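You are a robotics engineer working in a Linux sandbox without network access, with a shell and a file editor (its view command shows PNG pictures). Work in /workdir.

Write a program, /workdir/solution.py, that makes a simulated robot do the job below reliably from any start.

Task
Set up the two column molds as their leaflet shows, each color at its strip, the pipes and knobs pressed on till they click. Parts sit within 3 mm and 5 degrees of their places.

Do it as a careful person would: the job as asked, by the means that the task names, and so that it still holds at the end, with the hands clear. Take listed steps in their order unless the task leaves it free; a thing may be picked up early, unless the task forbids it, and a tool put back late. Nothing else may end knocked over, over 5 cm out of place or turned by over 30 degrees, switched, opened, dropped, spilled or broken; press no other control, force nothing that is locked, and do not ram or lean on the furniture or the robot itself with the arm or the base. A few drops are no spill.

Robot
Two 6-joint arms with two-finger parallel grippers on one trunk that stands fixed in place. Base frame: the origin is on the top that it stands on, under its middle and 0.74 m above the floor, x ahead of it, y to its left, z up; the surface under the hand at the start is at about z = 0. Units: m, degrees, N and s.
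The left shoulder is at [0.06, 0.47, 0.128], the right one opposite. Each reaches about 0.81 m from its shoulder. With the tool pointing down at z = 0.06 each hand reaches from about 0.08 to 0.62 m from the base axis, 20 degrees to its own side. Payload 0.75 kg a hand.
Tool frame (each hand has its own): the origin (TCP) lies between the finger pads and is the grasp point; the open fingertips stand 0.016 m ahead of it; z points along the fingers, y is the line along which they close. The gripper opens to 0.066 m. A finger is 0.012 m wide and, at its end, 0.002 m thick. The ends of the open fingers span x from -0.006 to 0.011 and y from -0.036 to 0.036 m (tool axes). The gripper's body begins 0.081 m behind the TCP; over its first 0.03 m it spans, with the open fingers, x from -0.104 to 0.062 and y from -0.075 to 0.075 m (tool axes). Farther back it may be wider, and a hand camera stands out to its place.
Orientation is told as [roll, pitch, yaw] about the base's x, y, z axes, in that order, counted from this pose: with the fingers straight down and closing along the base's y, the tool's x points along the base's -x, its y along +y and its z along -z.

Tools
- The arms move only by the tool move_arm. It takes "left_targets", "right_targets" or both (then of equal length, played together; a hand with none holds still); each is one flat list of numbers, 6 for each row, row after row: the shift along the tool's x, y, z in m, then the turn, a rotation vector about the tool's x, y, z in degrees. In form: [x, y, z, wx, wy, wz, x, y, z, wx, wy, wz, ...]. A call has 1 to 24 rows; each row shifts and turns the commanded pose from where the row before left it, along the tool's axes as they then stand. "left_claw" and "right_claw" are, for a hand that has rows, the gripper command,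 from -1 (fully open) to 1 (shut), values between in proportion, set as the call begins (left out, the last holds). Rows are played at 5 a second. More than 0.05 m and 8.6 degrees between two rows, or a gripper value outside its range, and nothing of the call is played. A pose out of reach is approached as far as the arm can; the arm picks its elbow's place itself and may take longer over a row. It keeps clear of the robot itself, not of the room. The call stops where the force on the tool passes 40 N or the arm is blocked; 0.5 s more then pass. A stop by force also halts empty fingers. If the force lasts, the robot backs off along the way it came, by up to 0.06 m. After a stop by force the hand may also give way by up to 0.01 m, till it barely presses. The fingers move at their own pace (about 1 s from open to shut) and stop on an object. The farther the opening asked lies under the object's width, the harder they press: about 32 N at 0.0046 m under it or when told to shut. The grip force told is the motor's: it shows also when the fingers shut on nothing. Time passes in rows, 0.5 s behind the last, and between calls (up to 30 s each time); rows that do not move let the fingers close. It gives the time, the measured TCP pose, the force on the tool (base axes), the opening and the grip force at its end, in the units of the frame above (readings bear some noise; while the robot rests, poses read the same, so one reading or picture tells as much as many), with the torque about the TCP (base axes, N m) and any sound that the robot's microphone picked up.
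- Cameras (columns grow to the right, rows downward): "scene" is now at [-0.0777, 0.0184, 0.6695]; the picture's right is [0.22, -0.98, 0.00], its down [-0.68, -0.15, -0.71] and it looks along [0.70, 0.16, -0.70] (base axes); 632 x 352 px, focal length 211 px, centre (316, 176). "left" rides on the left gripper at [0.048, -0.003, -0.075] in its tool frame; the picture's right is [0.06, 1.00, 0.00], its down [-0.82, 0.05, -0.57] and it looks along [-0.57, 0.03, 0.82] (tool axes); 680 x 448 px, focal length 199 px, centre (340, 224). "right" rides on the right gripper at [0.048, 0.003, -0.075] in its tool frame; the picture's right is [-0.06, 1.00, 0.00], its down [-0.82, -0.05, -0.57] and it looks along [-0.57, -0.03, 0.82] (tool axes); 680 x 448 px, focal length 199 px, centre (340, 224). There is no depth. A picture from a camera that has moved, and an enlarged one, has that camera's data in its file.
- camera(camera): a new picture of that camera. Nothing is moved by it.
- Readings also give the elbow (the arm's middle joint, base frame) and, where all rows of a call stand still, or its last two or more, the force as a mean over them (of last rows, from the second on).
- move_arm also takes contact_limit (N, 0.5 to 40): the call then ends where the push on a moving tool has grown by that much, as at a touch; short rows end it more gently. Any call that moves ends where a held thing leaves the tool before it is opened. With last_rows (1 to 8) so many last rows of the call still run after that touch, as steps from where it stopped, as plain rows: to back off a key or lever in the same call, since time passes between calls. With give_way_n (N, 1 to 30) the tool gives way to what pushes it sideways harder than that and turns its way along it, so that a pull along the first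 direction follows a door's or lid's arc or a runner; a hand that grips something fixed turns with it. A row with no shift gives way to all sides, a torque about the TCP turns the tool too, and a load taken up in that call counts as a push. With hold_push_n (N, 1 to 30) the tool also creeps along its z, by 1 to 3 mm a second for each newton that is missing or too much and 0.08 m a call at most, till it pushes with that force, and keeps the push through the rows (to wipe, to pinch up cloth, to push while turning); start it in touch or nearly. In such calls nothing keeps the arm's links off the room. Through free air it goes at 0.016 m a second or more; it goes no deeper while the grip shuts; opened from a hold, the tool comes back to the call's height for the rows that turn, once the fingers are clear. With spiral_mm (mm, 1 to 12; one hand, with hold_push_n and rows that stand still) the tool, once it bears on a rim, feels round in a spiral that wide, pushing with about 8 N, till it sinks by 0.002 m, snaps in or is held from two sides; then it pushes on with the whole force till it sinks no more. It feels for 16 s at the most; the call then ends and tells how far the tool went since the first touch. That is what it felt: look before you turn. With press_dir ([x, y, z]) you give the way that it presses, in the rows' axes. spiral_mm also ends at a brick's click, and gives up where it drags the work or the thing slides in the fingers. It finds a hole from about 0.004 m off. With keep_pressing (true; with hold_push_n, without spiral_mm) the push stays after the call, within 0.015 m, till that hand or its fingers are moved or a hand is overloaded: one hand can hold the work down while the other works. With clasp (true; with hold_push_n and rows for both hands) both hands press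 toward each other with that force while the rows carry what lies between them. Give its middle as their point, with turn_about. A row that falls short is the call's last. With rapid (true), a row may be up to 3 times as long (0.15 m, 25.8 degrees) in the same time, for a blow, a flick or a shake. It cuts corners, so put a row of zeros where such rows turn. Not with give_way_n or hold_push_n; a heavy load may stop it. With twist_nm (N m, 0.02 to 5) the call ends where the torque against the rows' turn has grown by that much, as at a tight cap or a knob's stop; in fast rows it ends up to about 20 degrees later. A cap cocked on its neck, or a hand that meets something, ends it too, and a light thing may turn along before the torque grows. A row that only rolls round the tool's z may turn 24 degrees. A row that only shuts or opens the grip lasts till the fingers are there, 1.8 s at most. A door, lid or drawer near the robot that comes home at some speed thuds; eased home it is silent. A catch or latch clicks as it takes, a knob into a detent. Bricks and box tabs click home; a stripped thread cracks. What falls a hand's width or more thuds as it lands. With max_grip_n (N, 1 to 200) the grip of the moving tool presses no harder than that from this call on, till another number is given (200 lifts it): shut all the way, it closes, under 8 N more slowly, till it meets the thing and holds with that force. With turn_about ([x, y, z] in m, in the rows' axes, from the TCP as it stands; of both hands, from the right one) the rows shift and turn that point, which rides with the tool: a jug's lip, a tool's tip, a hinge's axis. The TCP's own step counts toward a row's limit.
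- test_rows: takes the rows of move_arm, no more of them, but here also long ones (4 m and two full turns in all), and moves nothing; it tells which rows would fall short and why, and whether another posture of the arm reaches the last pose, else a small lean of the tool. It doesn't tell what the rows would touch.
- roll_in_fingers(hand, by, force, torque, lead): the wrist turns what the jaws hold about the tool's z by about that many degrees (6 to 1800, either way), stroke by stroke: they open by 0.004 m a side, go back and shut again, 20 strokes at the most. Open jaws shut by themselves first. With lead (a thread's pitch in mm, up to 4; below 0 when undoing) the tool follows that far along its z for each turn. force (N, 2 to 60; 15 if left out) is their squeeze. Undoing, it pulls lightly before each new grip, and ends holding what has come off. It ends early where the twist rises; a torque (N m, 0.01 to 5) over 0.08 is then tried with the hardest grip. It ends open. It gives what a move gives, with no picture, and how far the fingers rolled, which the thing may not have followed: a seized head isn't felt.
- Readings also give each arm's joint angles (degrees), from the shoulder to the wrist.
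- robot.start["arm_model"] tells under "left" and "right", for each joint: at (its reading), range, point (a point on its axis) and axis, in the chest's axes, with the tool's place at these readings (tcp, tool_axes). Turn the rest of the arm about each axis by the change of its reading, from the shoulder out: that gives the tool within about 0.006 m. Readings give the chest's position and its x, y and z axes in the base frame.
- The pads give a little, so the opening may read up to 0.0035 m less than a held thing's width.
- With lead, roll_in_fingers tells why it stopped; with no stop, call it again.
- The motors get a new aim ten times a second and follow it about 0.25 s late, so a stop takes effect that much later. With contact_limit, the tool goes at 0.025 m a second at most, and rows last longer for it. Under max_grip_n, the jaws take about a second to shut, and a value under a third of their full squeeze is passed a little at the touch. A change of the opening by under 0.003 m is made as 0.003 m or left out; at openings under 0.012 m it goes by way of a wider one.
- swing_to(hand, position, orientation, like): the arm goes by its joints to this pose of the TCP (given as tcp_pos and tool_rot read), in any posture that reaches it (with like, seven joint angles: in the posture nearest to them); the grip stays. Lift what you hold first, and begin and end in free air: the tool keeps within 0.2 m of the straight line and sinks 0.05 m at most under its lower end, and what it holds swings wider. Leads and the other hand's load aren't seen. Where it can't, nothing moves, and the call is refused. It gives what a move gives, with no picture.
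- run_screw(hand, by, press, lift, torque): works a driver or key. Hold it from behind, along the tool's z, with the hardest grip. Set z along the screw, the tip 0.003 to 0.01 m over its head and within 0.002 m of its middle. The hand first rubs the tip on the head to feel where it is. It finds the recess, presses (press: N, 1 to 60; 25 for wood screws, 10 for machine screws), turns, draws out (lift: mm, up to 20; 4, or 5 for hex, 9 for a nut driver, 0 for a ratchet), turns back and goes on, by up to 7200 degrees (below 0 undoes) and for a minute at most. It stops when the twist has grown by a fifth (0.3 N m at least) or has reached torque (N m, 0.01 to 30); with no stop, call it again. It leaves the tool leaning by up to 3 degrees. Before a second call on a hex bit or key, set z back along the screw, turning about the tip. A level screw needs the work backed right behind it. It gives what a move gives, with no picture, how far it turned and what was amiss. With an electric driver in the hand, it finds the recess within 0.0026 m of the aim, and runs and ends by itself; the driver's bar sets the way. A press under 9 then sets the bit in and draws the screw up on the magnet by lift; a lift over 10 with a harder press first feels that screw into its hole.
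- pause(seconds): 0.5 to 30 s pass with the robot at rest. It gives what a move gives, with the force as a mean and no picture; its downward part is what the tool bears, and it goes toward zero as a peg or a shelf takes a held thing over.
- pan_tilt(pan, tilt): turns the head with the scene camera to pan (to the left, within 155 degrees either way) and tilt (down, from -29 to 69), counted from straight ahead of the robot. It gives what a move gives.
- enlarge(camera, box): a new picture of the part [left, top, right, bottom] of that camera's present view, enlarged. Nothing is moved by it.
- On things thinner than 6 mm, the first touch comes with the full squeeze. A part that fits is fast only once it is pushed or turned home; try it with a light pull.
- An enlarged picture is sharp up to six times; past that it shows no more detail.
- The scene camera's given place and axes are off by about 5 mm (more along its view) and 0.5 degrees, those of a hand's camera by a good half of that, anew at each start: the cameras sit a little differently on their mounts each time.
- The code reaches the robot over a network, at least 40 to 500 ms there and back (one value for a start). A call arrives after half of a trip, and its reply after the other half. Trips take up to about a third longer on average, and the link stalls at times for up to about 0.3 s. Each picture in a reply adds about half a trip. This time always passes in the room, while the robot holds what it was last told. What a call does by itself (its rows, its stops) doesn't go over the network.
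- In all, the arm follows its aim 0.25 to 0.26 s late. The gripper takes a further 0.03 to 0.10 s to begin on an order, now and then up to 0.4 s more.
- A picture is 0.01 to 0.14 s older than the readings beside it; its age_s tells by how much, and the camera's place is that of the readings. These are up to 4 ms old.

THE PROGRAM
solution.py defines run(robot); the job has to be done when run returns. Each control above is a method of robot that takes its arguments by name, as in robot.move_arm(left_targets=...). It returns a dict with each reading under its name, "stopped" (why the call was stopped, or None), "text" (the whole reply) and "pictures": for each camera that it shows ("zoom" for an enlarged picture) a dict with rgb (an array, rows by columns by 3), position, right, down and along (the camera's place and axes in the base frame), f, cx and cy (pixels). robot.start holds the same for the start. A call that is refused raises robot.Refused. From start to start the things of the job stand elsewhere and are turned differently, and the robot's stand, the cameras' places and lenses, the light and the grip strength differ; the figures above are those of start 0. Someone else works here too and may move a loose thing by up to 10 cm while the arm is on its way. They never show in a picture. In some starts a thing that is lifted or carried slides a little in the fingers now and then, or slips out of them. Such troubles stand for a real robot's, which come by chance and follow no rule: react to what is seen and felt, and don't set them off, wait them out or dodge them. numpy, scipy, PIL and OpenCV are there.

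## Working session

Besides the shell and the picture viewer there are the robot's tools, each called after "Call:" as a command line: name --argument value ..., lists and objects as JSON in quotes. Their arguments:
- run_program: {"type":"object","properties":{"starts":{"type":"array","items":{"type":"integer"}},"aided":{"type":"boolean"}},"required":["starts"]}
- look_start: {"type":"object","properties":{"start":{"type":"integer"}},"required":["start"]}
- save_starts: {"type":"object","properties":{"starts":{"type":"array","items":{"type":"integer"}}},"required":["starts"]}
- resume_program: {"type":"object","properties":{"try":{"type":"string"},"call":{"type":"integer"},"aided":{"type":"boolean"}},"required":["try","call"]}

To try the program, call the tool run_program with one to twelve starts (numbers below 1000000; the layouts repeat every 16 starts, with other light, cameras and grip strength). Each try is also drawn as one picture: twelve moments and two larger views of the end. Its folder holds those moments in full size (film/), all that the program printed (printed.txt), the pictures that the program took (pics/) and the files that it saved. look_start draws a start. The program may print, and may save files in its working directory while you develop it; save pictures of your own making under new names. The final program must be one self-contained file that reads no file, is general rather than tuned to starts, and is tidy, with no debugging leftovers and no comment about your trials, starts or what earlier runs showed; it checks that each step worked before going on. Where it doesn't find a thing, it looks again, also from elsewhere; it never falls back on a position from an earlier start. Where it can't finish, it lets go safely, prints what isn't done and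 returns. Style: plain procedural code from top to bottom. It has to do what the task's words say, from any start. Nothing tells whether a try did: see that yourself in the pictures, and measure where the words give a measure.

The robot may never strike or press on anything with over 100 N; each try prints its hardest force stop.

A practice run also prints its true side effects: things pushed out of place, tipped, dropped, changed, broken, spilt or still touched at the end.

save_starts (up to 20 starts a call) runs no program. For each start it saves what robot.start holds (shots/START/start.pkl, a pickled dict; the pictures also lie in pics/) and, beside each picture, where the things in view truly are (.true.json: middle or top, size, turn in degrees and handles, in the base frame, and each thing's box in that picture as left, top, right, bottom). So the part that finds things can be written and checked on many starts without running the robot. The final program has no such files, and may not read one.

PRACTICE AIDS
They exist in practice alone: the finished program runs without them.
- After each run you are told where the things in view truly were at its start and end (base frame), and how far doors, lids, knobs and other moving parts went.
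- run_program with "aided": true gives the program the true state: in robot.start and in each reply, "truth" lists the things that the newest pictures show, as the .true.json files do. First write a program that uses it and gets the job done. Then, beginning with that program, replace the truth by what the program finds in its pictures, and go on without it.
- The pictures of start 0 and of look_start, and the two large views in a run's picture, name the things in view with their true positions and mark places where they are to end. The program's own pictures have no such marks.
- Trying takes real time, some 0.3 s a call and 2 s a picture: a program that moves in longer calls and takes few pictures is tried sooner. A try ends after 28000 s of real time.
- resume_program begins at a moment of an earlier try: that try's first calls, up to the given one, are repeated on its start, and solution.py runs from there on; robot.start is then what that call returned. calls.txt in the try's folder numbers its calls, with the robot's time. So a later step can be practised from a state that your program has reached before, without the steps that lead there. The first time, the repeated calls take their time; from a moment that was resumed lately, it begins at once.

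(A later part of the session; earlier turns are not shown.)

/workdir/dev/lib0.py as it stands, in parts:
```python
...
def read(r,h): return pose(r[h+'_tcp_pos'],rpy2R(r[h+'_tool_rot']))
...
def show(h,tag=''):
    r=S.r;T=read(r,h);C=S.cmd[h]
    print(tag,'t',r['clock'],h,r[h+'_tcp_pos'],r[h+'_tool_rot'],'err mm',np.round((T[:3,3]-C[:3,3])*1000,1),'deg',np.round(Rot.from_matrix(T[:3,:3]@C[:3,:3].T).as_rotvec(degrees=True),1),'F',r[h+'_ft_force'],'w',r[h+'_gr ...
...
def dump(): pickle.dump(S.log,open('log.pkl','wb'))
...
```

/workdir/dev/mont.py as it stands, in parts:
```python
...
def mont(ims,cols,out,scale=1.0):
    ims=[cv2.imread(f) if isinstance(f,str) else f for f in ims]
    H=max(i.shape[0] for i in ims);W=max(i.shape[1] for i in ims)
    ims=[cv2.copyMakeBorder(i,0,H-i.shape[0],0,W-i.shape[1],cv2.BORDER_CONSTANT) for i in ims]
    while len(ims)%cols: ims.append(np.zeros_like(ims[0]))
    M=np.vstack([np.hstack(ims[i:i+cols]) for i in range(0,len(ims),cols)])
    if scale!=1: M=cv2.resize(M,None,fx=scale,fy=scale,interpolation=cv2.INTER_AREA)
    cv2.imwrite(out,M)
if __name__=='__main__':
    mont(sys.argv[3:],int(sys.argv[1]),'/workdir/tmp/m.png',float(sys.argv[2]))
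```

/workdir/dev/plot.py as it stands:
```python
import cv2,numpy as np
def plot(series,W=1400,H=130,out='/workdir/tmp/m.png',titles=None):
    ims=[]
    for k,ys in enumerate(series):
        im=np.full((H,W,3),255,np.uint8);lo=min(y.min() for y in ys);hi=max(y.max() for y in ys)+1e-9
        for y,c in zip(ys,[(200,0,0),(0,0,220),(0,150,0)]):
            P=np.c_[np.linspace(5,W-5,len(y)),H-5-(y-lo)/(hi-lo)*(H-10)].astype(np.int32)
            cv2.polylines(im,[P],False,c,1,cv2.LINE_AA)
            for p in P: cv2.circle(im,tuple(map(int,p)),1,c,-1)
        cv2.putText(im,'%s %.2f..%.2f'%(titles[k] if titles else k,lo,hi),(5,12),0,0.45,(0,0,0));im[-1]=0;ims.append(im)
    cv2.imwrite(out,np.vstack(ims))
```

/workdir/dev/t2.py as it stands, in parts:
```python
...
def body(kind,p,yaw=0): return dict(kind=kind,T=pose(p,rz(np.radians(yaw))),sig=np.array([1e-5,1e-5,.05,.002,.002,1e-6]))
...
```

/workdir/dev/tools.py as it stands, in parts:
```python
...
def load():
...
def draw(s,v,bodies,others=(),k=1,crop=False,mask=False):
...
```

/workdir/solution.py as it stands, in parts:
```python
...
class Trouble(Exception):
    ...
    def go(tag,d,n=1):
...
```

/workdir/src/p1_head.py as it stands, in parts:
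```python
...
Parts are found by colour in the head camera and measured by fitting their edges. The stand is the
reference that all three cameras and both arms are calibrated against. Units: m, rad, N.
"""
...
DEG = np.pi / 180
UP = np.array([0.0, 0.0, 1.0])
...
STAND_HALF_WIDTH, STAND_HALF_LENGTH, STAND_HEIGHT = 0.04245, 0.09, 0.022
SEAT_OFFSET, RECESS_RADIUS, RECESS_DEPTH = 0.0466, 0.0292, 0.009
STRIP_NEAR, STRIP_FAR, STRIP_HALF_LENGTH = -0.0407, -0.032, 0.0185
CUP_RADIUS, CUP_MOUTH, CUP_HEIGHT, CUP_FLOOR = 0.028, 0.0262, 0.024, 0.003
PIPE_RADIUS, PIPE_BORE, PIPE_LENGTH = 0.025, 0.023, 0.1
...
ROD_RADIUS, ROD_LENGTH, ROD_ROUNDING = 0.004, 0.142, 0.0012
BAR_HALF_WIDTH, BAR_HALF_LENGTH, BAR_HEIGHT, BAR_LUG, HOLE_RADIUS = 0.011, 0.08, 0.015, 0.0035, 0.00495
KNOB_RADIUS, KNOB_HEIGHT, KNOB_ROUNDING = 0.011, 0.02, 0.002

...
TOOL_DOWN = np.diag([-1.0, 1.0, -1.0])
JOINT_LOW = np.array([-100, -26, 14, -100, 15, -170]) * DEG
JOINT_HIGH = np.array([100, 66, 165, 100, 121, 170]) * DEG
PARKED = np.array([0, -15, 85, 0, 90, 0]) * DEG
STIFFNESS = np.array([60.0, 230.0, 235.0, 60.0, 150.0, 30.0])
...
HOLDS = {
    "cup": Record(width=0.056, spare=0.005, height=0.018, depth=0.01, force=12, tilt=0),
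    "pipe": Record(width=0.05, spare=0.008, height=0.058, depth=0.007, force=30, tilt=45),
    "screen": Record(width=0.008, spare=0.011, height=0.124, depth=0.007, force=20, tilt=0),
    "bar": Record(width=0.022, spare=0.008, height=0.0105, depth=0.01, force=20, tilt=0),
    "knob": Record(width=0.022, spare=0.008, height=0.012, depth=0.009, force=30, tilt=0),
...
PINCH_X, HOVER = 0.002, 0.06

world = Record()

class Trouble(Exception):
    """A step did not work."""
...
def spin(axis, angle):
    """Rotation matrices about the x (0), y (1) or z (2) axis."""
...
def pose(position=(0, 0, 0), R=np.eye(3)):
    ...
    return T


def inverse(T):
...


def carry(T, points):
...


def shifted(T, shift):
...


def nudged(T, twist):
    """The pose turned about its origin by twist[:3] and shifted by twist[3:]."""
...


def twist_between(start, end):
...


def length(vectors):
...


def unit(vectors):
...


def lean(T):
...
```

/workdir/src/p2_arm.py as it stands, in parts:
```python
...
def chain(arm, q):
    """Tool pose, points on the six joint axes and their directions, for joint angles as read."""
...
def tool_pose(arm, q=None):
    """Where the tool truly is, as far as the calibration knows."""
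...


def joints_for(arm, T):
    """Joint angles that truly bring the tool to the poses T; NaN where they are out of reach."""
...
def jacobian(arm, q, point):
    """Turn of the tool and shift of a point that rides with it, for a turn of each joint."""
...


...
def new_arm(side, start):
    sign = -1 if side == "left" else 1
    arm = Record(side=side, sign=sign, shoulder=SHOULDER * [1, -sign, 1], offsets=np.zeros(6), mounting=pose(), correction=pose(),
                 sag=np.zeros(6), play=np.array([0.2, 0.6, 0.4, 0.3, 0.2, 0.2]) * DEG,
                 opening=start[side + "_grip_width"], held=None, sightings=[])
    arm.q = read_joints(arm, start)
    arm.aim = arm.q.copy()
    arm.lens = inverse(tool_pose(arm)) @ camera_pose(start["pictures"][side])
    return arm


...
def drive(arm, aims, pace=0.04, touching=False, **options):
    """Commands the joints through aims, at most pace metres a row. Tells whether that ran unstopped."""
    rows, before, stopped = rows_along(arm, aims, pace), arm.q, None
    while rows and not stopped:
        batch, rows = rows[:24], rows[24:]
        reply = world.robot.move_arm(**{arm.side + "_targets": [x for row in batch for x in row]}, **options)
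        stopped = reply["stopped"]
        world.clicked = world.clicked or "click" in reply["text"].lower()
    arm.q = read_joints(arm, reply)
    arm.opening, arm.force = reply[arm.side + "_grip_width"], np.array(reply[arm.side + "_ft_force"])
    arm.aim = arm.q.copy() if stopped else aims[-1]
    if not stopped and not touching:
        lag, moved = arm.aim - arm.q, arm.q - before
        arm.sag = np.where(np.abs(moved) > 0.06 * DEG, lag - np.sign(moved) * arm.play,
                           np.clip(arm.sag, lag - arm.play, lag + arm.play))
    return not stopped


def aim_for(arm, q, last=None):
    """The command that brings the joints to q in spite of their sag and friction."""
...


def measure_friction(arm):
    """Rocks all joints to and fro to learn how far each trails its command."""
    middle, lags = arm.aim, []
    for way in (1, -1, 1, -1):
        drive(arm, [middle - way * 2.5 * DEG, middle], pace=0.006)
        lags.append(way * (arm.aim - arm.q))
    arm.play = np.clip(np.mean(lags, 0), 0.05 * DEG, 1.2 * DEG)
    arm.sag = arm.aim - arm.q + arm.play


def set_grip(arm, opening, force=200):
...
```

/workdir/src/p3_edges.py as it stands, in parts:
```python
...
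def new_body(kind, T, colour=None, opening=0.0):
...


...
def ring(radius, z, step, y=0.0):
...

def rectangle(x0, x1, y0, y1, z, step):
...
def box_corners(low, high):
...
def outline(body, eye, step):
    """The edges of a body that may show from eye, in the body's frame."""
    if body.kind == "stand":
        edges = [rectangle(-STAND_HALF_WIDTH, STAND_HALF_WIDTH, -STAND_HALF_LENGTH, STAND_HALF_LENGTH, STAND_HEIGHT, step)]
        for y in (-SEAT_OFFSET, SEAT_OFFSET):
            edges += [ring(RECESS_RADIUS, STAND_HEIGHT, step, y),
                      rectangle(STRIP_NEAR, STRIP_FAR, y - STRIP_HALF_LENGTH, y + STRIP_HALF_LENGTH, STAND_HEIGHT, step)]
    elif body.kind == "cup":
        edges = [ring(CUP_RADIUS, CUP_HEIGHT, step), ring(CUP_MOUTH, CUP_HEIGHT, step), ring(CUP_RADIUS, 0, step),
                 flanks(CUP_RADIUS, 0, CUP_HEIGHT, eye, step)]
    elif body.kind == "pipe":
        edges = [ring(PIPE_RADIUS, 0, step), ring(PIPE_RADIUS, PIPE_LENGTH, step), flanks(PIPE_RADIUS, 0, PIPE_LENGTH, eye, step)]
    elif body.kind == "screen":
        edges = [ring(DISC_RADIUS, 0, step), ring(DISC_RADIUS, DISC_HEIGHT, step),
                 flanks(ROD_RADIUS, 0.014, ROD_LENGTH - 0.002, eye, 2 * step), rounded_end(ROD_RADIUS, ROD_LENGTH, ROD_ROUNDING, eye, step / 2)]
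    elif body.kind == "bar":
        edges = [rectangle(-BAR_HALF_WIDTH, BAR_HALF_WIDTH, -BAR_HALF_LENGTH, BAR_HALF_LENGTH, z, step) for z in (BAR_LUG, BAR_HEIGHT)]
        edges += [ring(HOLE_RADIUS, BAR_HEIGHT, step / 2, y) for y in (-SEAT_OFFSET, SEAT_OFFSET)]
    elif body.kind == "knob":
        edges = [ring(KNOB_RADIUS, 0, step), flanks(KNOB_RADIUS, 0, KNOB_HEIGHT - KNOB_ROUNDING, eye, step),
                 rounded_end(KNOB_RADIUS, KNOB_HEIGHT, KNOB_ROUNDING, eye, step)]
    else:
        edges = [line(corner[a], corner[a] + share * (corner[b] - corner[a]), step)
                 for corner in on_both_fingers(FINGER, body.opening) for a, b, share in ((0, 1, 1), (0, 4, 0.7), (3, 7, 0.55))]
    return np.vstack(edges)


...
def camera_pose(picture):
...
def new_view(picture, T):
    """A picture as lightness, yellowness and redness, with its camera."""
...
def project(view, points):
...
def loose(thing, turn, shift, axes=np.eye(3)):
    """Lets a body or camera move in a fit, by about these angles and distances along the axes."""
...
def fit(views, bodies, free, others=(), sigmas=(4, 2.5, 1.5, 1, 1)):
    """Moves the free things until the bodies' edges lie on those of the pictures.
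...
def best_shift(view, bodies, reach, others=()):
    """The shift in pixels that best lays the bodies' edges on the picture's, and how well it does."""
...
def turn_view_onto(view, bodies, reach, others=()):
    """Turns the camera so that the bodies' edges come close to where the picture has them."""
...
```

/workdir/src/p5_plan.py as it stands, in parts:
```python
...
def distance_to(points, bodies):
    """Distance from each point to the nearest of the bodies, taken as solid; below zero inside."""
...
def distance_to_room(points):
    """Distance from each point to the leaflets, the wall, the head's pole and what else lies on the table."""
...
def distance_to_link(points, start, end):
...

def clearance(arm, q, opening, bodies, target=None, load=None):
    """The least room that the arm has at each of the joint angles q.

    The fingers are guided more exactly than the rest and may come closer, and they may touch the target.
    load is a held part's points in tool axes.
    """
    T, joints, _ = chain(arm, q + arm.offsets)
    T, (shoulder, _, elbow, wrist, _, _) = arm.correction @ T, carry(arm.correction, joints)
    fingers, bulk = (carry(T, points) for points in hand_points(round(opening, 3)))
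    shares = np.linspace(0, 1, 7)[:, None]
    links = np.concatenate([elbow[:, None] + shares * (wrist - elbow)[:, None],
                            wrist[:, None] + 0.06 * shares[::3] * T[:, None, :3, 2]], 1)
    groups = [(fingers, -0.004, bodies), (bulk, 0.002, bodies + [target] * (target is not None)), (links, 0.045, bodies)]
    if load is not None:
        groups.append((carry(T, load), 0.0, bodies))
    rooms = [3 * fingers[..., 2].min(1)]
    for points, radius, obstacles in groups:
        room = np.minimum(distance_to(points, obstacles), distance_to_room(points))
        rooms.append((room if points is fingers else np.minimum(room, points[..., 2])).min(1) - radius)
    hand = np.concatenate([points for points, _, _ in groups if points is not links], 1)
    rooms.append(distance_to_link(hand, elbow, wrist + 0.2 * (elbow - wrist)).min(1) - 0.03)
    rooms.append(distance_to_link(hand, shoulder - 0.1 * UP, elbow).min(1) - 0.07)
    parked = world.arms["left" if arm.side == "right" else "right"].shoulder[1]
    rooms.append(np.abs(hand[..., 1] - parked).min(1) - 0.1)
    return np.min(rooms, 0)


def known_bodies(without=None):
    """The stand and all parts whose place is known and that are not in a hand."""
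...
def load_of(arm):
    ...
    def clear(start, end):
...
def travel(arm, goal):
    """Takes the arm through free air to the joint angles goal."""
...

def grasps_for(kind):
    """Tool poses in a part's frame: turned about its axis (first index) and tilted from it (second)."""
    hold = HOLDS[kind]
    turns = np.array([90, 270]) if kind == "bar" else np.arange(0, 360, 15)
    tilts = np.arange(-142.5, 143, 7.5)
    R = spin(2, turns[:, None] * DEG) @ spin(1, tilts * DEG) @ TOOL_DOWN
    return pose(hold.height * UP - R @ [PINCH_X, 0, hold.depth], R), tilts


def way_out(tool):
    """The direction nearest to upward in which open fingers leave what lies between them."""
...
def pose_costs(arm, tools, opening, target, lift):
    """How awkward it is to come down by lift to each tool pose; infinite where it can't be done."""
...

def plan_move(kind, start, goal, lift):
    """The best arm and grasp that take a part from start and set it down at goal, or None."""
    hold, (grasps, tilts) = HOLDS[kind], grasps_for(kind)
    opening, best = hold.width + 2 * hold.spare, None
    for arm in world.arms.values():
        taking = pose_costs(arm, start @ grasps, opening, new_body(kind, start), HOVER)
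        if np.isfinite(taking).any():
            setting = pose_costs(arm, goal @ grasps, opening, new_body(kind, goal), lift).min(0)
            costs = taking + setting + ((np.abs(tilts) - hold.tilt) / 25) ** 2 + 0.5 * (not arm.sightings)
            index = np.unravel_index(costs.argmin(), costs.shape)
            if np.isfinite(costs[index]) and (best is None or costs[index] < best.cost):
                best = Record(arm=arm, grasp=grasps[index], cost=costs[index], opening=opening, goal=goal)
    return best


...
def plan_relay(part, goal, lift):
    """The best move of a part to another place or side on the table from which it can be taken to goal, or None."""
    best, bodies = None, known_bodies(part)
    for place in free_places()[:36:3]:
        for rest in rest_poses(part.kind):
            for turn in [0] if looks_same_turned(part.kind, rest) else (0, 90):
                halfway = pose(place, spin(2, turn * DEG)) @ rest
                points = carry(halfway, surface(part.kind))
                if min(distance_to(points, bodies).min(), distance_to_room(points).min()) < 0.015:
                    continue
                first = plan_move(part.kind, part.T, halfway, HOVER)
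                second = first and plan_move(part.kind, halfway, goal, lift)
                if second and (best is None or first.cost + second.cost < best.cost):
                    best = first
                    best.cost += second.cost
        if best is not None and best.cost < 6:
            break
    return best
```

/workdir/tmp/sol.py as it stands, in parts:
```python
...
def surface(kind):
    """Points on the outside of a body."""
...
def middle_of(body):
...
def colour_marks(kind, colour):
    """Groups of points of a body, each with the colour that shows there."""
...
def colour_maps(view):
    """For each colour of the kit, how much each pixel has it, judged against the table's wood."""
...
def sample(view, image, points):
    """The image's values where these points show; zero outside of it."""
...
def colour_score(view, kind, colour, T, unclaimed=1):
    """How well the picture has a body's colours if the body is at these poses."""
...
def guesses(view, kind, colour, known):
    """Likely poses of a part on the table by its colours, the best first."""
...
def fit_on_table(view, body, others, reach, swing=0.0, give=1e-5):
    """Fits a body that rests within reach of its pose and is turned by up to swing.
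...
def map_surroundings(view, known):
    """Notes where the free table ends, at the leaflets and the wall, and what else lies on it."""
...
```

```bash
cd /workdir; python3 - <<'E'
s=open('src/p5_plan.py').read()
s=s.replace('''def clearance(arm, q, opening, bodies, target=None, load=None):
    """The least room that the arm has at each of the joint angles q.

    The fingers are guided more exactly than the rest and may come closer, and they may touch the target.
    load is a held part's points in tool axes.
    """''','''def clearance(arm, q, opening, bodies, target=None, load=None):
    """The least room that the arm has at each of the joint angles q; load is a held part's points in tool axes.

    At a target the fingers are guided by sight: they may touch it, and their room counts threefold.
    """''')
a=s.index("    groups = [(fingers, -0.004");b=s.index("    rooms.append(distance_to_link(hand, elbow")
s=s[:a]+'''    hand = bulk if load is None else np.concatenate([bulk, carry(T, load)], 1)

    def room(points, obstacles):
        return np.min([distance_to(points, obstacles), distance_to_room(points), points[..., 2]], (0, 2))

    rooms = [room(fingers, bodies) * (3 if target else 1), room(hand, bodies + [target] * bool(target)) - 0.002,
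             room(links, bodies) - 0.045]
'''+s[b:]
s=s.replace('''def grasps_for(kind):
    """Tool poses in a part's frame: turned about its axis (first index) and tilted from it (second)."""
    hold = HOLDS[kind]
    turns = np.array([90, 270]) if kind == "bar" else np.arange(0, 360, 15)
    tilts = np.arange(-142.5, 143, 7.5)
    R = spin(2, turns[:, None] * DEG) @ spin(1, tilts * DEG) @ TOOL_DOWN
    return pose(hold.height * UP - R @ [PINCH_X, 0, hold.depth], R), tilts
''','''def turns_of(kind):
    """The turns about its axis after which a part fits its place just the same."""
    return (np.array([90, 270]) if kind == "bar" else np.arange(0, 360, 15)) * DEG


def grasps_for(kind, askew):
    """Tool poses in a part's frame: turned about its axis (first index) and tilted from it (second).

    The bar may also be taken askew, with the hand leaning away from what stands beside it.
    """
    hold, tilts = HOLDS[kind], np.arange(-142.5, 143, 7.5)
    grasps = []
    for roll in (0, -8, 8, -15, 15) if askew and kind == "bar" else (0,):
        R = spin(2, turns_of(kind)[:, None]) @ spin(1, tilts * DEG) @ spin(0, roll * DEG) @ TOOL_DOWN
        grasps.append(pose((hold.height + 0.00015 * abs(roll)) * UP - R @ [PINCH_X, 0, hold.depth], R))
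    return np.concatenate(grasps), tilts
''')
s=s.replace("def plan_move(kind, start, goal, lift):","def plan_move(kind, start, goal, lift, askew=False):").replace("HOLDS[kind], grasps_for(kind)","HOLDS[kind], grasps_for(kind, askew)")
s=s.replace("plan_move(part.kind, part.T, halfway, HOVER)","plan_move(part.kind, part.T, halfway, HOVER, askew=True)")
open('src/p5_plan.py','w').write(s)
s=open('src/p3_edges.py').read()
s=s.replace('''            edges += [ring(RECESS_RADIUS, STAND_HEIGHT, step, y),
                      rectangle(STRIP_NEAR, STRIP_FAR, y - STRIP_HALF_LENGTH, y + STRIP_HALF_LENGTH, STAND_HEIGHT, step)]
''','''            edges.append(rectangle(STRIP_NEAR, STRIP_FAR, y - STRIP_HALF_LENGTH, y + STRIP_HALF_LENGTH, STAND_HEIGHT, step))
            if not any(part.placed and length(part.T[:2, 3] - carry(body.T, [0, y, 0])[:2]) < 0.01 for part in world.parts):
                edges.append(ring(RECESS_RADIUS, STAND_HEIGHT, step, y))
''')
open('src/p3_edges.py','w').write(s)
E
cat > src/p6_look.py <<'E'


# ---------------------------------------------------------------- looking with the head


def take_view(camera, T, points=None, spare=0.01):
    """A picture from a camera at the pose T, enlarged to the points and spare room around them."""
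    if points is None:
        return new_view(world.robot.camera(camera=camera)["pictures"][camera], T)
    whole = world.cameras[camera]
    whole.T = T
    pixels, distance = np.clip(project(whole, points), 0, whole.size), length(points - T[:3, 3]).min()
    low, high = pixels.min(0), pixels.max(0)
    share = max(((high - low + 2 * spare * whole.f / distance) / whole.size).max(), 0.00035 * whole.f / distance, 1 / 6)
    size = whole.size * min(share, 1)
    corner = np.clip((low + high - size) / 2, 0, whole.size - size)
    box = [int(round(x)) for x in (*corner, *(corner + size))]
    return new_view(world.robot.enlarge(camera=camera, box=box)["pictures"]["zoom"], T)


def points_of(*bodies):
    return np.vstack([carry(body.T, surface(body.kind)) for body in bodies])


def turn_head(pan, tilt):
    world.robot.pan_tilt(pan=pan, tilt=tilt)
    world.head_as_read = camera_pose(world.robot.camera(camera="scene")["pictures"]["scene"])


def head_view(points=None, spare=0.01):
    return take_view("scene", world.head_as_read @ world.head_error, points, spare)


def search(body, overview):
    """Finds a body on the table: tries the places that have its colour, close up. Tells whether it was found."""
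    known = known_bodies(body)
    best = Record(merit=0.4, T=None)
    for T in guesses(overview, body.kind, body.colour, known)[:6]:
        body.T = T
        view = head_view(points_of(body), 0.02)
        swing = 180 * DEG if body.kind == "screen" else 12 * DEG
        merit = fit_on_table(view, body, known, 0.012, swing)
        note("search", body.kind, body.colour, middle_of(body), lean(body.T) / DEG, merit, body.support)  #D
        keep("search", view, [body], known)  #D
        if merit > best.merit and distance_to(points_of(body), known).min() > -0.004:
            best = Record(merit=merit, T=body.T)
            if merit > (0.6 if body.kind == "pipe" else 0.8):
                break
    body.T = best.T
    if body.T is not None:
        body.colouring = colour_score(overview, body.kind, body.colour, body.T)
    return body.T is not None


def find_stand(overview):
    """Finds the stand, takes it as the measure of the head camera's error, and reads the colours of its strips."""
    stand = world.stand
    if not search(stand, overview):
        return False
    view = head_view(points_of(stand), 0.02)
    fit([view], [stand], [loose(view, 0.5 * DEG, 0.005), loose(stand, [1e-5, 1e-5, 0.1], [0.02, 0.02, 1e-5])])
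    world.head_error = inverse(world.head_as_read) @ view.T
    strips = carry(stand.T, colour_marks("stand", None)[1][1]).reshape(2, -1, 3)
    side = np.argmax(sample(view, colour_maps(view)["pink"] - colour_maps(view)["blue"], strips).mean(1)) * 2 - 1
    world.seats = {"pink": side * SEAT_OFFSET, "blue": -side * SEAT_OFFSET}
    note("stand", stand.T[:3, 3], stand.support, twist_between(pose(), world.head_error), world.seats)  #D
    return True


def follow_stand(overview):
    """Checks that the stand is where it was, and if not, finds it and shifts what is built on it."""
    stand, before = world.stand, world.stand.T
    built = [part for part in world.parts if part.placed]
    view = head_view(points_of(stand), 0.02)
    fit([view], [stand], [loose(stand, [1e-5, 1e-5, 0.02], [0.003, 0.003, 1e-5])], known_bodies(stand))
    note("follow", twist_between(before, stand.T), stand.support)  #D
    if stand.support < 0.5:
        relative = [(part, inverse(before) @ part.T) for part in built]
        for part in built:
            part.T = None
        found = search(stand, overview)
        stand.T = stand.T if found else before
        for part, T in relative:
            part.T = stand.T @ T
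        return found
    if length(stand.T[:3, 3] - before[:3, 3]) < 0.0015 and length(twist_between(before, stand.T)[:3]) < DEG:
        stand.T = before
    for part in built:
        part.T = stand.T @ inverse(before) @ part.T
    return True


def survey(needed):
    """With the arms aside, brings the places of the stand and the loose parts up to date.

    Looks again with the head turned otherwise until the stand and one of the needed parts are found.
    """
    for arm in world.arms.values():
        park(arm)
    area = box_corners([0.03, -0.3, 0], [0.66, 0.58, 0])
    for attempt, direction in enumerate(HEAD_DIRECTIONS):
        if direction != world.head_direction:
            world.head_direction = direction
            turn_head(*direction)
        whole, overview = head_view(), head_view(area)
        if world.stand.T is None:
            map_surroundings(whole, [])
            if not find_stand(overview):
                continue
            whole.T = overview.T = world.head_as_read @ world.head_error
        elif not follow_stand(overview):
            continue
        lying = [part for part in world.parts if not part.placed and not any(arm.held is part for arm in world.arms.values())]
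        for part in lying:
            if part.T is not None and colour_score(overview, part.kind, part.colour, part.T) < part.colouring - 0.15:
                note("lost", part.kind, part.colour, colour_score(overview, part.kind, part.colour, part.T), part.colouring)  #D
                part.T = None
        for part in lying:
            if part.T is None:
                search(part, overview)
        map_surroundings(whole, known_bodies())
        keep("overview", overview, known_bodies())  #D
        if not needed or any(part.T is not None for part in needed):
            return
    raise Trouble("the stand can't be seen" if world.stand.T is None or not needed else "it can't be found")


def park(arm):
    if np.abs(arm.q - PARKED).max() > 5 * DEG:
        travel(arm, PARKED)


# ---------------------------------------------------------------- looking with a hand


def hand_view(arm, points=None, spare=0.01):
    view = take_view(arm.side, tool_pose(arm) @ arm.lens, points, spare)
    view.riders = [(new_body("fingers", None, opening=arm.opening), inverse(arm.lens))]
    if arm.held is not None:
        view.riders.append((arm.held, inverse(arm.lens) @ arm.in_hand))
    return view


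def measure_lens(arm, picture):
    """Finds the hand camera's true place from the outline of the fingers in its picture."""
    fingers = new_body("fingers", pose(UP), opening=arm.opening)
    view = new_view(picture, fingers.T @ arm.lens)
    light = np.exp(view.tones[..., :1] - np.percentile(view.tones[..., 0], 80))
    view.tones = (np.clip(light, 0.33, 0.6) * [4, 0, 0]).astype(np.float32)
    freedom = loose(view, 0.1 * DEG, 0.004)
    view.T = shifted(view.T, -view.T[:3, :2] @ best_shift(view, [fingers], 20)[0] * 0.1 / view.f)
    fit([view], [fingers], [freedom])
    note("lens", arm.side, twist_between(freedom.start, view.T) * 1000, fingers.support)  #D
    if fingers.support > 0.6:
        arm.lens, arm.lens_doubt = inverse(fingers.T) @ view.T, 0.0007
    arm.lens_guess = arm.lens


def calibrate(arm):
    """Fits the joints' offsets, the arm's mounting and its camera's place to all sightings of the stand."""
    q, seen, weights = (np.array(column) for column in zip(*arm.sightings[:8], *arm.sightings[8:][-25:]))
    spread = np.r_[np.full(6, 2.5 * DEG), np.full(3, 0.3 * DEG), 0.01, 0.01, 0.004, np.full(3, 0.3 * DEG), np.full(3, arm.lens_doubt)]

    def model(x):
        x = x * spread
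        return x[:6], nudged(pose(arm.shoulder), x[6:12]) @ pose(-arm.shoulder), nudged(arm.lens_guess, x[12:])

    def misses(x):
        offsets, mounting, lens = model(x)
        T = mounting @ chain(arm, q + offsets)[0] @ lens
        turns = Rotation.from_matrix(seen[:, :3, :3] @ np.swapaxes(T[:, :3, :3], 1, 2)).as_rotvec()
        scaled = (weights @ np.c_[turns, seen[:, :3, 3] - T[:, :3, 3]][..., None]).ravel()
        return np.r_[scaled / (1 + (scaled / 3) ** 2) ** 0.25, x]

    result = least_squares(misses, np.zeros(18), method="lm")
    arm.offsets, arm.mounting, arm.lens = model(result.x)
    arm.correction = arm.mounting
    note("calibrated", arm.side, len(q), result.x[:9] * spread[:9] / DEG, result.x[9:12] * spread[9:12] * 1000, result.x[12:15] * spread[12:15] / DEG, result.x[15:] * spread[15:] * 1000, np.sqrt(np.mean(result.fun**2)))  #D


def sight_stand(arm, view, turn=0.4 * DEG, shift=0.002, parts=()):
    """Finds a hand camera's true pose from the stand, and on the way refits the given (part, turn, shift).

    Tells whether the stand was made out.
    """
    stand, start = world.stand, view.T
    bodies = [stand] + [part for part, _, _ in parts]
    others = [body for body in known_bodies() if not any(body is own for own in bodies)]
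    free = [loose(view, turn, shift)] + [loose(*entry) for entry in parts]
    reach = 3 * turn + 2 * shift / length(stand.T[:3, 3] - start[:3, 3])
    turn_view_onto(view, bodies, min(int(reach * view.f) + 1, 60), others)
    information = fit([view], bodies, free, others, sigmas=(6, 4, 2.5, 1.5, 1, 1) if turn > DEG else (3, 2, 1.5, 1, 1))
    note("sight", twist_between(start, view.T)[:3] / DEG, twist_between(start, view.T)[3:] * 1000, [(b.kind, b.shown, b.support) for b in bodies])  #D
    keep("sight", view, bodies, others)  #D
    if stand.support < 0.5 or stand.shown < 30:
        for entry in free:
            entry.thing.T = entry.start
        return False
    information[:6, :6] -= 0.99 * free[0].weight
    doubt = np.linalg.inv(information)[:6, :6] + np.diag(np.r_[np.full(3, 0.15 * DEG), np.full(3, 0.0007)] ** 2)
    view.sighting = (arm.q, view.T, np.linalg.cholesky(np.linalg.inv(doubt)).T)
    arm.correction = view.T @ inverse(tool_pose(arm) @ arm.lens) @ arm.correction
    return True


def lookouts(arm, points, near, far, room):
    """Many joint angles from which the hand's camera sees the points past the fingers, from near to far away."""
    q = world.random.uniform(JOINT_LOW + 5 * DEG, JOINT_HIGH - 5 * DEG, (150000, 6))
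    T = arm.mounting @ chain(arm, q + arm.offsets)[0] @ arm.lens
    seen = (points - T[:, None, :3, 3]) @ T[:, :3, :3]
    across, down = np.moveaxis(seen[..., :2] / np.maximum(seen[..., 2:], 1e-3), 2, 0)
    sight = points.mean(0) - T[:, :3, 3]
    good = np.all((np.abs(across) < 1.1) & (down > -0.95) & (down < -0.15), 1) & (unit(sight)[:, 2] < -0.65)
    q = q[good & (length(sight) > near) & (length(sight) < far) & (np.abs(q[:, 3]) < 70 * DEG)][:400]
    return q[clearance(arm, q, arm.opening, known_bodies(), load=load_of(arm)) > room] if len(q) else q


def learn_arm(arm):
    """Calibrates an arm by looking at the stand from several sides."""
    corners = carry(world.stand.T, box_corners([-0.04, -0.09, STAND_HEIGHT], [0.04, 0.09, STAND_HEIGHT])[::2])
    choices = lookouts(arm, corners, 0.17, 0.33, 0.05)
    visited = []
    while len(arm.sightings) < 6:
        if len(visited) == 12 or not len(choices):
            arm.sightings = []
            raise Trouble("the hand's camera can't make out the stand")
        if visited:
            q = choices[length((choices[:, None] - visited) * [3, 1.5, 1.5, 1, 1, 0.6]).min(1).argmax()]
        else:
            q = choices[length((choices - np.median(choices, 0)) * [1, 1, 1, 2, 1, 1]).argmin()]
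        visited.append(q)
        travel(arm, q)
        if len(visited) == 1:
            measure_friction(arm)
            note("play", arm.play / DEG, arm.sag / DEG)  #D
        rough = len(arm.sightings) >= 3 or sight_stand(arm, hand_view(arm), 4 * DEG, 0.01)
        view = hand_view(arm, corners, 0.02)
        if rough and sight_stand(arm, view, 0.95 * DEG, 0.005):
            arm.sightings.append(view.sighting)
            calibrate(arm)
E
cat > src/p7_handle.py <<'E'


# ---------------------------------------------------------------- fine motion


def glide(arm, goal, pace=0.012, touching=False):
    """Moves the tool along a straight line to the pose goal."""
    start = tool_pose(arm)
    way = twist_between(start, goal)
    count = int(length(way[3:]) / pace) + 1
    q = joints_for(arm, np.array([nudged(start, way * (i + 1) / count) for i in range(count)]))
    if np.isnan(q).any():
        raise Trouble("a pose is out of reach")
    if not drive(arm, [aim_for(arm, now, last) for now, last in zip(q, [arm.q, *q])], pace + 0.004, touching):
        raise Trouble("the hand met something")


def steer(arm, offset, goal, gap, tolerance, turn_tolerance=3 * DEG):
    """Brings the frame that rides at offset on the tool to gap above goal.

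    It is lined up so that lowering the shoulder alone, which disturbs the other joints least, lands it on goal.
    Returns the sideways miss of that landing.
    """
    weights = 1 / np.array([1.2 * DEG, 1.2 * DEG, turn_tolerance / 2, 0.0002, 0.0002, 0.0002])
    reluctance = np.diag(1 / (np.array([3, 100, 0.6, 0.8, 1, 2]) * DEG))
    for attempt in range(12):
        T = tool_pose(arm) @ offset
        J, error = jacobian(arm, arm.q, T[:3, 3]), twist_between(T, goal)
        left = error - J[:, 1] * error[5] / J[5, 1]
        miss, height = length(left[3:5]), -error[5]
        note("  steer", left[:3] / DEG, left[3:5] * 1000, height * 1000)  #D
        level = length(left[:2]) < 1.3 * DEG and abs(left[2]) < turn_tolerance
        if (miss < tolerance * (1 + attempt / 10) and level and abs(height - gap) < 0.0025) or attempt == 11:
            return miss
        step = np.linalg.lstsq(np.vstack([J * weights[:, None], reluctance]), np.r_[error * weights, np.zeros(6)], rcond=None)[0]
        step[1] += gap / J[5, 1]
        step[1] *= abs(step[1] * J[5, 1]) > 0.0015
        step *= np.abs(step) > 0.04 * DEG
        drive(arm, [np.where(step, aim_for(arm, arm.q + 0.85 * step), arm.aim)], pace=0.006)


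def lower_shoulder(arm, offset, height):
    """Lowers the frame at offset towards this height by the shoulder alone. Returns where it got to."""
    T = tool_pose(arm) @ offset
    q = arm.q + np.eye(6)[1] * (height - T[2, 3]) / jacobian(arm, arm.q, T[:3, 3])[5, 1]
    drive(arm, [np.where(np.arange(6) == 1, aim_for(arm, q), arm.aim)], pace=0.003, touching=True)
    return (tool_pose(arm) @ offset)[2, 3]


def press(arm, offset, goal, force):
    """Pushes the frame at offset straight down with about this force, in line with goal. Returns its height."""
    T = tool_pose(arm) @ offset
    q = joints_for(arm, shifted(goal, UP * (T[2, 3] - goal[2, 3])) @ inverse(offset))
    q = arm.q if np.isnan(q).any() else q
    torque = -force * jacobian(arm, arm.q, T[:3, 3])[5]
    drive(arm, [q + arm.sag + torque / STIFFNESS + arm.play * np.clip(torque, -1, 1)], pace=0.004, touching=True)
    note("  press", force, twist_between(goal, tool_pose(arm) @ offset)[:3] / DEG, twist_between(goal, tool_pose(arm) @ offset)[3:] * 1000, arm.force, world.clicked)  #D
    return (tool_pose(arm) @ offset)[2, 3]


def back_off(arm, distance=HOVER):
    """Draws the open fingers away from what is between them, as far as the arm reaches."""
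    tool = tool_pose(arm)
    for share in (1, 0.7, 0.4):
        goal = shifted(tool, share * distance * way_out(tool))
        if not np.isnan(joints_for(arm, goal)).any():
            return glide(arm, goal, 0.008)


# ---------------------------------------------------------------- picking up


def aligned(T, like):
    """The pose T of a round part, turned about its axis so as to be most like the other."""
    x = T[:3, :3].T @ like[:3, :2]
    return T @ pose(R=spin(2, np.arctan2(x[1, 0] - x[0, 1], x[0, 0] + x[1, 1])))


def look_at_loose(arm, part, reach):
    """Refits a part on the table in the hand's picture."""
    before, others = part.T, known_bodies(part)
    view = hand_view(arm, points_of(part), reach + 0.01)
    merit = fit_on_table(view, part, others, reach, 3 * DEG, give=0.002)
    note("look", part.kind, twist_between(before, part.T)[:3] / DEG, twist_between(before, part.T)[3:] * 1000, merit, part.support, part.shown)  #D
    keep("look", view, [part], others)  #D
    if merit < 0.35:
        part.T = None
        raise Trouble("it was no longer where it had been seen")


def look_in_hand(arm, view=None):
    """Measures how the held part sits between the fingers."""
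    part, tool = arm.held, tool_pose(arm)
    part.T = tool @ arm.in_hand
    view = view or hand_view(arm, points_of(part))
    before = arm.in_hand
    pivot = pose(carry(tool, [PINCH_X, 0, HOLDS[part.kind].depth]), tool[:3, :3])
    freedom = loose(part, np.array([2, 4, 2]) * DEG, 0.003, tool[:3, :3])
    fit([view], [part], [freedom], sigmas=(6, 4, 2.5, 1.5, 1, 1))
    arm.in_hand = inverse(tool) @ part.T
    note("in hand", part.kind, twist_between(before, arm.in_hand)[:3] / DEG, twist_between(before, arm.in_hand)[3:] * 1000, part.support, part.shown, arm.opening)  #D
    keep("hand", view, [part])  #D


def holds_part(arm):
    return abs(arm.opening - HOLDS[arm.held.kind].width) < 0.0045


def pick_up(part, plan):
    """Takes a part by the planned grasp, guided by the hand's camera, and lifts it."""
    arm, hold = plan.arm, HOLDS[part.kind]

    def grasp(gap):
        return shifted(part.T @ plan.grasp, gap * way_out(part.T @ plan.grasp))

    set_grip(arm, plan.opening)
    travel(arm, joints_for(arm, grasp(HOVER)))
    look_at_loose(arm, part, 0.012)
    glide(arm, grasp(0.028))
    look_at_loose(arm, part, 0.005)
    steer(arm, pose(), grasp(0.024), 0.004, 0.0012, 1.5 * DEG)
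    glide(arm, grasp(0.003), 0.006)
    look_at_loose(arm, part, 0.004)
    steer(arm, pose(), grasp(0), 0.0012, 0.001, 1.5 * DEG)
    arm.in_hand = inverse(tool_pose(arm)) @ part.T
    set_grip(arm, 0, hold.force)
    arm.held = part
    note("gripped", arm.opening, twist_between(inverse(plan.grasp), arm.in_hand)[:3] / DEG, twist_between(inverse(plan.grasp), arm.in_hand)[3:] * 1000)  #D
    arm.in_hand[1, 3] -= carry(arm.in_hand, hold.height * UP)[1]
    if not holds_part(arm):
        raise Trouble("the fingers missed it")
    back_off(arm)
    look_in_hand(arm)


# ---------------------------------------------------------------- setting down


def stage(arm, goal, lift):
    """Carries the held part to lift above goal, turned as suits the arm. Returns that turn about its axis."""
    part, hold = arm.held, HOLDS[arm.held.kind]
    turns = pose(R=spin(2, turns_of(part.kind) - turns_of(part.kind)[0]))
    tools = goal @ turns @ inverse(arm.in_hand)
    costs = pose_costs(arm, tools, hold.width + 2 * hold.spare, new_body(part.kind, goal), lift)
    if not np.isfinite(costs.min()):
        raise Trouble("it can't be set down as it is held")
    travel(arm, joints_for(arm, shifted(tools[costs.argmin()], lift * UP)))
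    return turns[costs.argmin()]


def release(arm):
    """Takes the strain off, opens the fingers and draws the hand back."""
    part, hold = arm.held, HOLDS[arm.held.kind]
    drive(arm, [arm.q + arm.sag], pace=0.004, touching=True)
    part.T = tool_pose(arm) @ arm.in_hand
    set_grip(arm, hold.width + 2 * hold.spare, hold.force)
    arm.held = None
    back_off(arm)


def set_down(arm, goal):
    """Sets the held part on the table."""
    part = arm.held
    goal = goal @ stage(arm, goal, HOVER)
    look_in_hand(arm)
    glide(arm, shifted(goal, 0.006 * UP) @ inverse(arm.in_hand))
    steer(arm, arm.in_hand, goal, 0.005, 0.004)
    lower_shoulder(arm, arm.in_hand, goal[2, 3] - 0.004)
    release(arm)
    part.T, part.colouring = goal, 2


def part_for(kind, colour):
    """The part of this kind that is placed at the strip of this colour."""
    return next(part for part in world.parts if part.placed and part.kind == kind and part.seat == colour)


def nominal_pose(kind, colour):
    return world.stand.T @ pose([0, world.seats.get(colour, 0), SEATS[kind].height])


def entry_pose(kind, colour):
    """The pose in which a part is about to enter its place, from where the parts below it truly are."""
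    T = nominal_pose(kind, colour)
    if kind == "cup":
        return shifted(T, RECESS_DEPTH * UP)
    if kind == "bar":
        tips = [carry(part_for("screen", seat).T, ROD_LENGTH * UP) for seat in sorted(world.seats, key=world.seats.get)]
        along = tips[1] - tips[0]
        return pose(np.mean(tips, 0) - BAR_LUG * UP, spin(2, np.arctan2(-along[0], along[1])))
    below = part_for(SEATS[kind].onto, colour)
    return pose(carry(below.T, surface(below.kind)[:, 2].max() * UP), T[:3, :3])


def look_at_work(arm, kind, colour):
    """With a part over its place: measures the camera's pose, the parts below and the held part in one picture."""
    below = [part for part in world.parts if part.placed and part.kind == SEATS[kind].onto and colour in (part.seat, None)]
    arm.held.T = tool_pose(arm) @ arm.in_hand
    view = hand_view(arm, points_of(world.stand, arm.held, *below))
    if not sight_stand(arm, view, parts=[(part, 0.3 * DEG, [0.0007, 0.0007, 0.0003]) for part in below]):
        raise Trouble("the stand was not where it had been seen")
    look_in_hand(arm, view)


def install(arm, kind, colour):
    """Puts the held part into its place and lets go."""
    part, seat = arm.held, SEATS[kind]
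    entry, final = entry_pose(kind, colour), nominal_pose(kind, colour)
    turn = stage(arm, final, entry[2, 3] - final[2, 3] + seat.staging)
    look_at_work(arm, kind, colour)
    glide(arm, shifted(entry_pose(kind, colour) @ turn, 0.006 * UP) @ inverse(arm.in_hand), 0.006)
    yaw_tolerance = (0.4 if kind == "bar" else 5) * DEG
    for attempt in range(8):
        steer(arm, arm.in_hand, entry_pose(kind, colour) @ turn, 0.005, 0.001, yaw_tolerance)
        look_at_work(arm, kind, colour)
        entry = entry_pose(kind, colour) @ turn
        steer(arm, arm.in_hand, entry, 0.005, 0.0005, yaw_tolerance)
        depth = entry[2, 3] - lower_shoulder(arm, arm.in_hand, entry[2, 3] - 0.005)
        note("entry", kind, attempt, depth * 1000, twist_between(entry, tool_pose(arm) @ arm.in_hand)[3:5] * 1000, arm.force)  #D
        if depth > 0.0025:
            break
        lower_shoulder(arm, arm.in_hand, entry[2, 3] + 0.005)
    else:
        raise Trouble("it doesn't go in")
    final = shifted(entry, UP * (final[2, 3] - entry[2, 3]))
    world.clicked = False
    if entry[2, 3] - final[2, 3] > 0.015:
        glide(arm, shifted(final, 0.004 * UP) @ inverse(arm.in_hand), 0.004, touching=True)
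    if kind == "screen":
        steer(arm, arm.in_hand, final, 0.004, 0.0006)
    for force in seat.forces:
        press(arm, arm.in_hand, final, force)
        if world.clicked:
            break
    release(arm)
    part.placed, part.seat = True, colour
    view = hand_view(arm, points_of(world.stand, part))
    sight_stand(arm, view, parts=[(part, 1 * DEG, 0.002)])
    note("placed", kind, colour, twist_between(nominal_pose(kind, colour), part.T)[3:] * 1000, lean(part.T) / DEG, part.support)  #D
E
cat > src/p8_job.py <<'E'


# ---------------------------------------------------------------- the job


def do_step(kind, colour):
    """Brings one part to its place."""
    choices = [part for part in world.parts if part.kind == kind and not part.placed
               and (part.colour == colour or part.colour not in world.seats)]
    for attempt in range(3):
        survey(choices)
        goal = nominal_pose(kind, colour)
        lift = entry_pose(kind, colour)[2, 3] - goal[2, 3] + SEATS[kind].staging
        world.part = part = min((part for part in choices if part.T is not None), key=lambda part: length(part.T[:3, 3] - goal[:3, 3]))
        plan = plan_move(kind, part.T, goal, lift) or plan_relay(part, goal, lift)
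        if plan is None:
            raise Trouble("it can't be reached")
        note("plan", kind, colour, plan.arm.side, np.arctan2(plan.grasp[2, 0], -plan.grasp[2, 2]) / DEG, plan.cost, plan.goal is goal)  #D
        if not plan.arm.sightings:
            learn_arm(plan.arm)
        try:
            pick_up(part, plan)
        except Trouble as trouble:
            note("TROUBLE", trouble)  #D
            if plan.arm.held:
                raise
            back_off(plan.arm)
            continue
        if plan.goal is goal:
            return install(plan.arm, kind, colour)
        set_down(plan.arm, plan.goal)
    raise Trouble("no success")


def begin(robot):
    """Sets up what is known, lifts both hands aside and takes a first look."""
    vars(world).clear()
    vars(world).update(robot=robot, clicked=False, random=np.random.default_rng(0), part=None, seats={},
                       head_error=pose(), head_direction=None, stand=new_body("stand", None))
    world.cameras = {name: new_view(picture, None) for name, picture in robot.start["pictures"].items()}
    world.arms = {side: new_arm(side, robot.start) for side in ("right", "left")}
    world.parts = [new_body(kind, None, colour) for kind, colour in PARTS]
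    for arm in world.arms.values():
        measure_lens(arm, robot.start["pictures"][arm.side])
        drive(arm, [arm.aim - np.eye(6)[1] * 12 * DEG, PARKED])
    survey([])


def run(robot):
    begin(robot)
    for kind, colour in STEPS:
        checkpoint(kind, colour)  #D
        do_step(kind, colour)
    survey([])
E
python3 - <<'E'
s=open('/workdir/src/p1_head.py').read()
s=s.replace("world = Record()",'''# Where each kind ends: the height of its foot, the kind that takes it, how far above that it is first looked at,
# and the forces that it is pressed home with, one after the other.
CUP_FOOT = STAND_HEIGHT - RECESS_DEPTH
PIPE_FOOT = CUP_FOOT + CUP_FLOOR
SEATS = {
    "cup": Record(height=CUP_FOOT, onto="stand", staging=0.025, forces=(4, 6)),
    "pipe": Record(height=PIPE_FOOT, onto="cup", staging=0.025, forces=(5, 10, 15, 20, 25, 30)),
    "screen": Record(height=PIPE_FOOT, onto="pipe", staging=0.02, forces=(4, 5)),
    "bar": Record(height=PIPE_FOOT + PIPE_LENGTH - BAR_LUG, onto="screen", staging=0.025, forces=(4, 6)),
    "knob": Record(height=PIPE_FOOT + ROD_LENGTH - KNOB_BORE_DEPTH, onto="screen", staging=0.025, forces=(5, 10, 15, 20, 25, 30)),
}
PARTS = [("screen", "pink"), ("screen", "blue"), ("knob", "pink"), ("knob", "blue"), ("bar", "tan"),
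         ("pipe", "grey"), ("pipe", "grey"), ("cup", "grey"), ("cup", "grey")]
STEPS = [(kind, colour) for kind in SEATS for colour in ([None] if kind == "bar" else ["blue", "pink"])]
HEAD_DIRECTIONS = ((12, 58), (28, 52), (-5, 52))

world = Record()''').replace("KNOB_RADIUS, KNOB_HEIGHT, KNOB_ROUNDING = 0.011, 0.02, 0.002","KNOB_RADIUS, KNOB_HEIGHT, KNOB_ROUNDING, KNOB_BORE_DEPTH = 0.011, 0.02, 0.002, 0.012")
open('/workdir/src/p1_head.py','w').write(s)
s=open('/workdir/src/p2_arm.py').read()
s=s.replace("held=None, sightings=[])","held=None, sightings=[], lens_doubt=0.003)")
s=s.replace('''        arm.sag = np.where(np.abs(moved) > 0.06 * DEG, lag - np.sign(moved) * arm.play,
                           np.clip(arm.sag, lag - arm.play, lag + arm.play))''','''        sag = np.where(np.abs(moved) > 0.1 * DEG, lag - np.sign(moved) * arm.play, np.clip(arm.sag, lag - arm.play, lag + arm.play))
        arm.sag += (sag - arm.sag) * np.where(np.abs(moved) > 3 * DEG, 0.8, 0.55)''')
s=s.replace("arm.play = np.clip(np.mean(lags, 0), 0.05 * DEG, 1.2 * DEG)","arm.play = np.clip(np.mean(lags, 0) / DEG, 0.08, [0.3, 1.2, 0.6, 0.18, 0.18, 0.18]) * DEG")
s=s.replace("for way in (1, -1, 1, -1):","for way in (1, -1) * 3:")
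s=s.replace('''        world.clicked = world.clicked or''','''        heard(reply)  #D
        world.clicked = world.clicked or''')
open('/workdir/src/p2_arm.py','w').write(s)
E
cat > dev/tail.py <<'E'


# ======== development only
import pickle as _pk, os as _os, time as _time, traceback as _tb, copy as _copy
_D = Record(n=0, calls=0, t0=_time.time(), clock=0, log=open('log.txt', 'a') if __name__ != 'sol' else None)
def _fmt(a):
    if isinstance(a, (float, np.floating)): return '%.2f' % a if abs(a) >= 0.7 or a == 0 else '%.3f' % a
    if isinstance(a, np.ndarray): return '[' + ' '.join(('%.1f' if np.abs(a).max() > 0.9 else '%.2f' if np.abs(a).max() > 0.6 else '%.3f') % x for x in a.ravel()) + ']'
    if isinstance(a, (list, tuple)): return '(' + ' '.join(map(_fmt, a)) + ')'
    return str(a)
def note(*a):
    _D.log.write('%d ' % _D.calls + ' '.join(map(_fmt, a)) + '\n'); _D.log.flush()
def heard(reply):
    _D.clock = reply.get('clock')
    if reply['stopped']: note('STOPPED', reply['stopped'])
    for l in reply['text'].split('\n'):
        if any(w in l.lower() for w in ('click', 'thud', 'sound', 'heard', 'crack')): note('HEARD', l[:200])
def keep(tag, v, bodies, others=()):
    _os.makedirs('v', exist_ok=True)
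    B = lambda b: dict(vars(b))
    d = dict(tag=tag, jpg=cv2.imencode('.png', v.rgb)[1], T=v.T, f=v.f, centre=v.centre, riders=[(B(b), T) for b, T in v.riders], bodies=[B(b) for b in bodies],
             others=[B(b) for b in others], parts=[B(b) for b in world.parts], stand=B(world.stand), truth=getattr(_D, 'truth', None),
             arms={k: dict(q=a.q, lens=a.lens, in_hand=getattr(a, 'in_hand', None), tool=tool_pose(a)) for k, a in world.arms.items()})
    _pk.dump(d, open('v/%04d_%s.pkl' % (_D.calls, tag), 'wb'))
class _Robot:
    def __init__(s, r): s.r = r; s.start = r.start; s.Refused = r.Refused
    def __getattr__(s, k):
        f = getattr(s.r, k)
        def g(*a, **kw):
            _D.calls += 1; r = f(*a, **kw)
            if r.get('truth'): _D.truth = r['truth']
            return r
        return g
def checkpoint(*a):
    note('==== STEP', a, 'clock', _D.clock, 'real', int(_time.time() - _D.t0))
    d = {k: v for k, v in vars(world).items() if k != 'robot'}
    d['cameras'] = {k: Record(f=v.f, centre=v.centre, size=v.size) for k, v in d['cameras'].items()}
    _pk.dump((d, _D.calls, a), open('cp_%s_%s.pkl' % a, 'wb'))
_run = run
def run(robot):
    global begin, STEPS
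    robot = _Robot(robot)
    if RESUME:
        d, _D.calls, a = _pk.load(open(RESUME, 'rb'))
        STEPS = STEPS[STEPS.index(a):]
        def begin(robot): vars(world).update(d, robot=robot)
    STEPS = STEPS[:NSTEPS]
    try: _run(robot)
    except Exception as e:
        note('EXC', _tb.format_exc()[-900:]); print('EXC', repr(e))
    note('END clock', _D.clock, 'real', int(_time.time() - _D.t0))
E
cat > dev/build.sh <<'E'
#!/bin/bash
# build.sh [nsteps] [checkpoint]   |  build.sh final
cd /workdir
if [ "$1" = final ]; then cat src/p*.py | grep -v '#D$' > solution.py
else (cat src/p*.py dev/tail.py; echo "NSTEPS=${1:-99}"; echo "RESUME='${2:+/workdir/$2}'") > solution.py; fi
python3 -m py_compile solution.py && wc -l solution.py
E
chmod +x dev/build.sh
cat > dev/show.py <<'E'
# show.py run cols scale call [call ...]  -> tmp/m.png ; suffix r = raw
from tools import *
def lv(s,f):
    d=pickle.load(open(f,'rb'));R=s.Record
    v=s.new_view(dict(rgb=cv2.imdecode(d['jpg'],1),f=d['f'],cx=d['centre'][0],cy=d['centre'][1]),d['T'])
    bodies=[R(**b) for b in d['bodies']];s.world.parts=[R(**b) for b in d['parts']];s.world.stand=R(**d['stand'])
    v.riders=[(R(**b),T) for b,T in d['riders']]
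    if d['tag']=='hand': v.riders=v.riders[:1]
    return v,bodies,[R(**b) for b in d['others']],d
if __name__=='__main__':
    s=load();run=glob.glob(f'/workdir/runs/{sys.argv[1]}*')[0];ims=[]
    for c in sys.argv[4:]:
        fs=sorted(glob.glob(f"{run}/v/{int(c.rstrip('rc')):04d}_*.pkl"));im=None
        for f in fs:
            v,b,o,d=lv(s,f)
            if im is not None: v.rgb=im[:,:,::-1]
            im=draw(s,v,[] if c.endswith('r') else b,o)
        if im is not None: cv2.putText(im,c,(4,16),0,0.6,(0,255,255),1);ims.append(im)
    mont(ims,int(sys.argv[2]),'/workdir/tmp/m.png',float(sys.argv[3]))
E
dev/build.sh 2
```

```text
1527 solution.py
```

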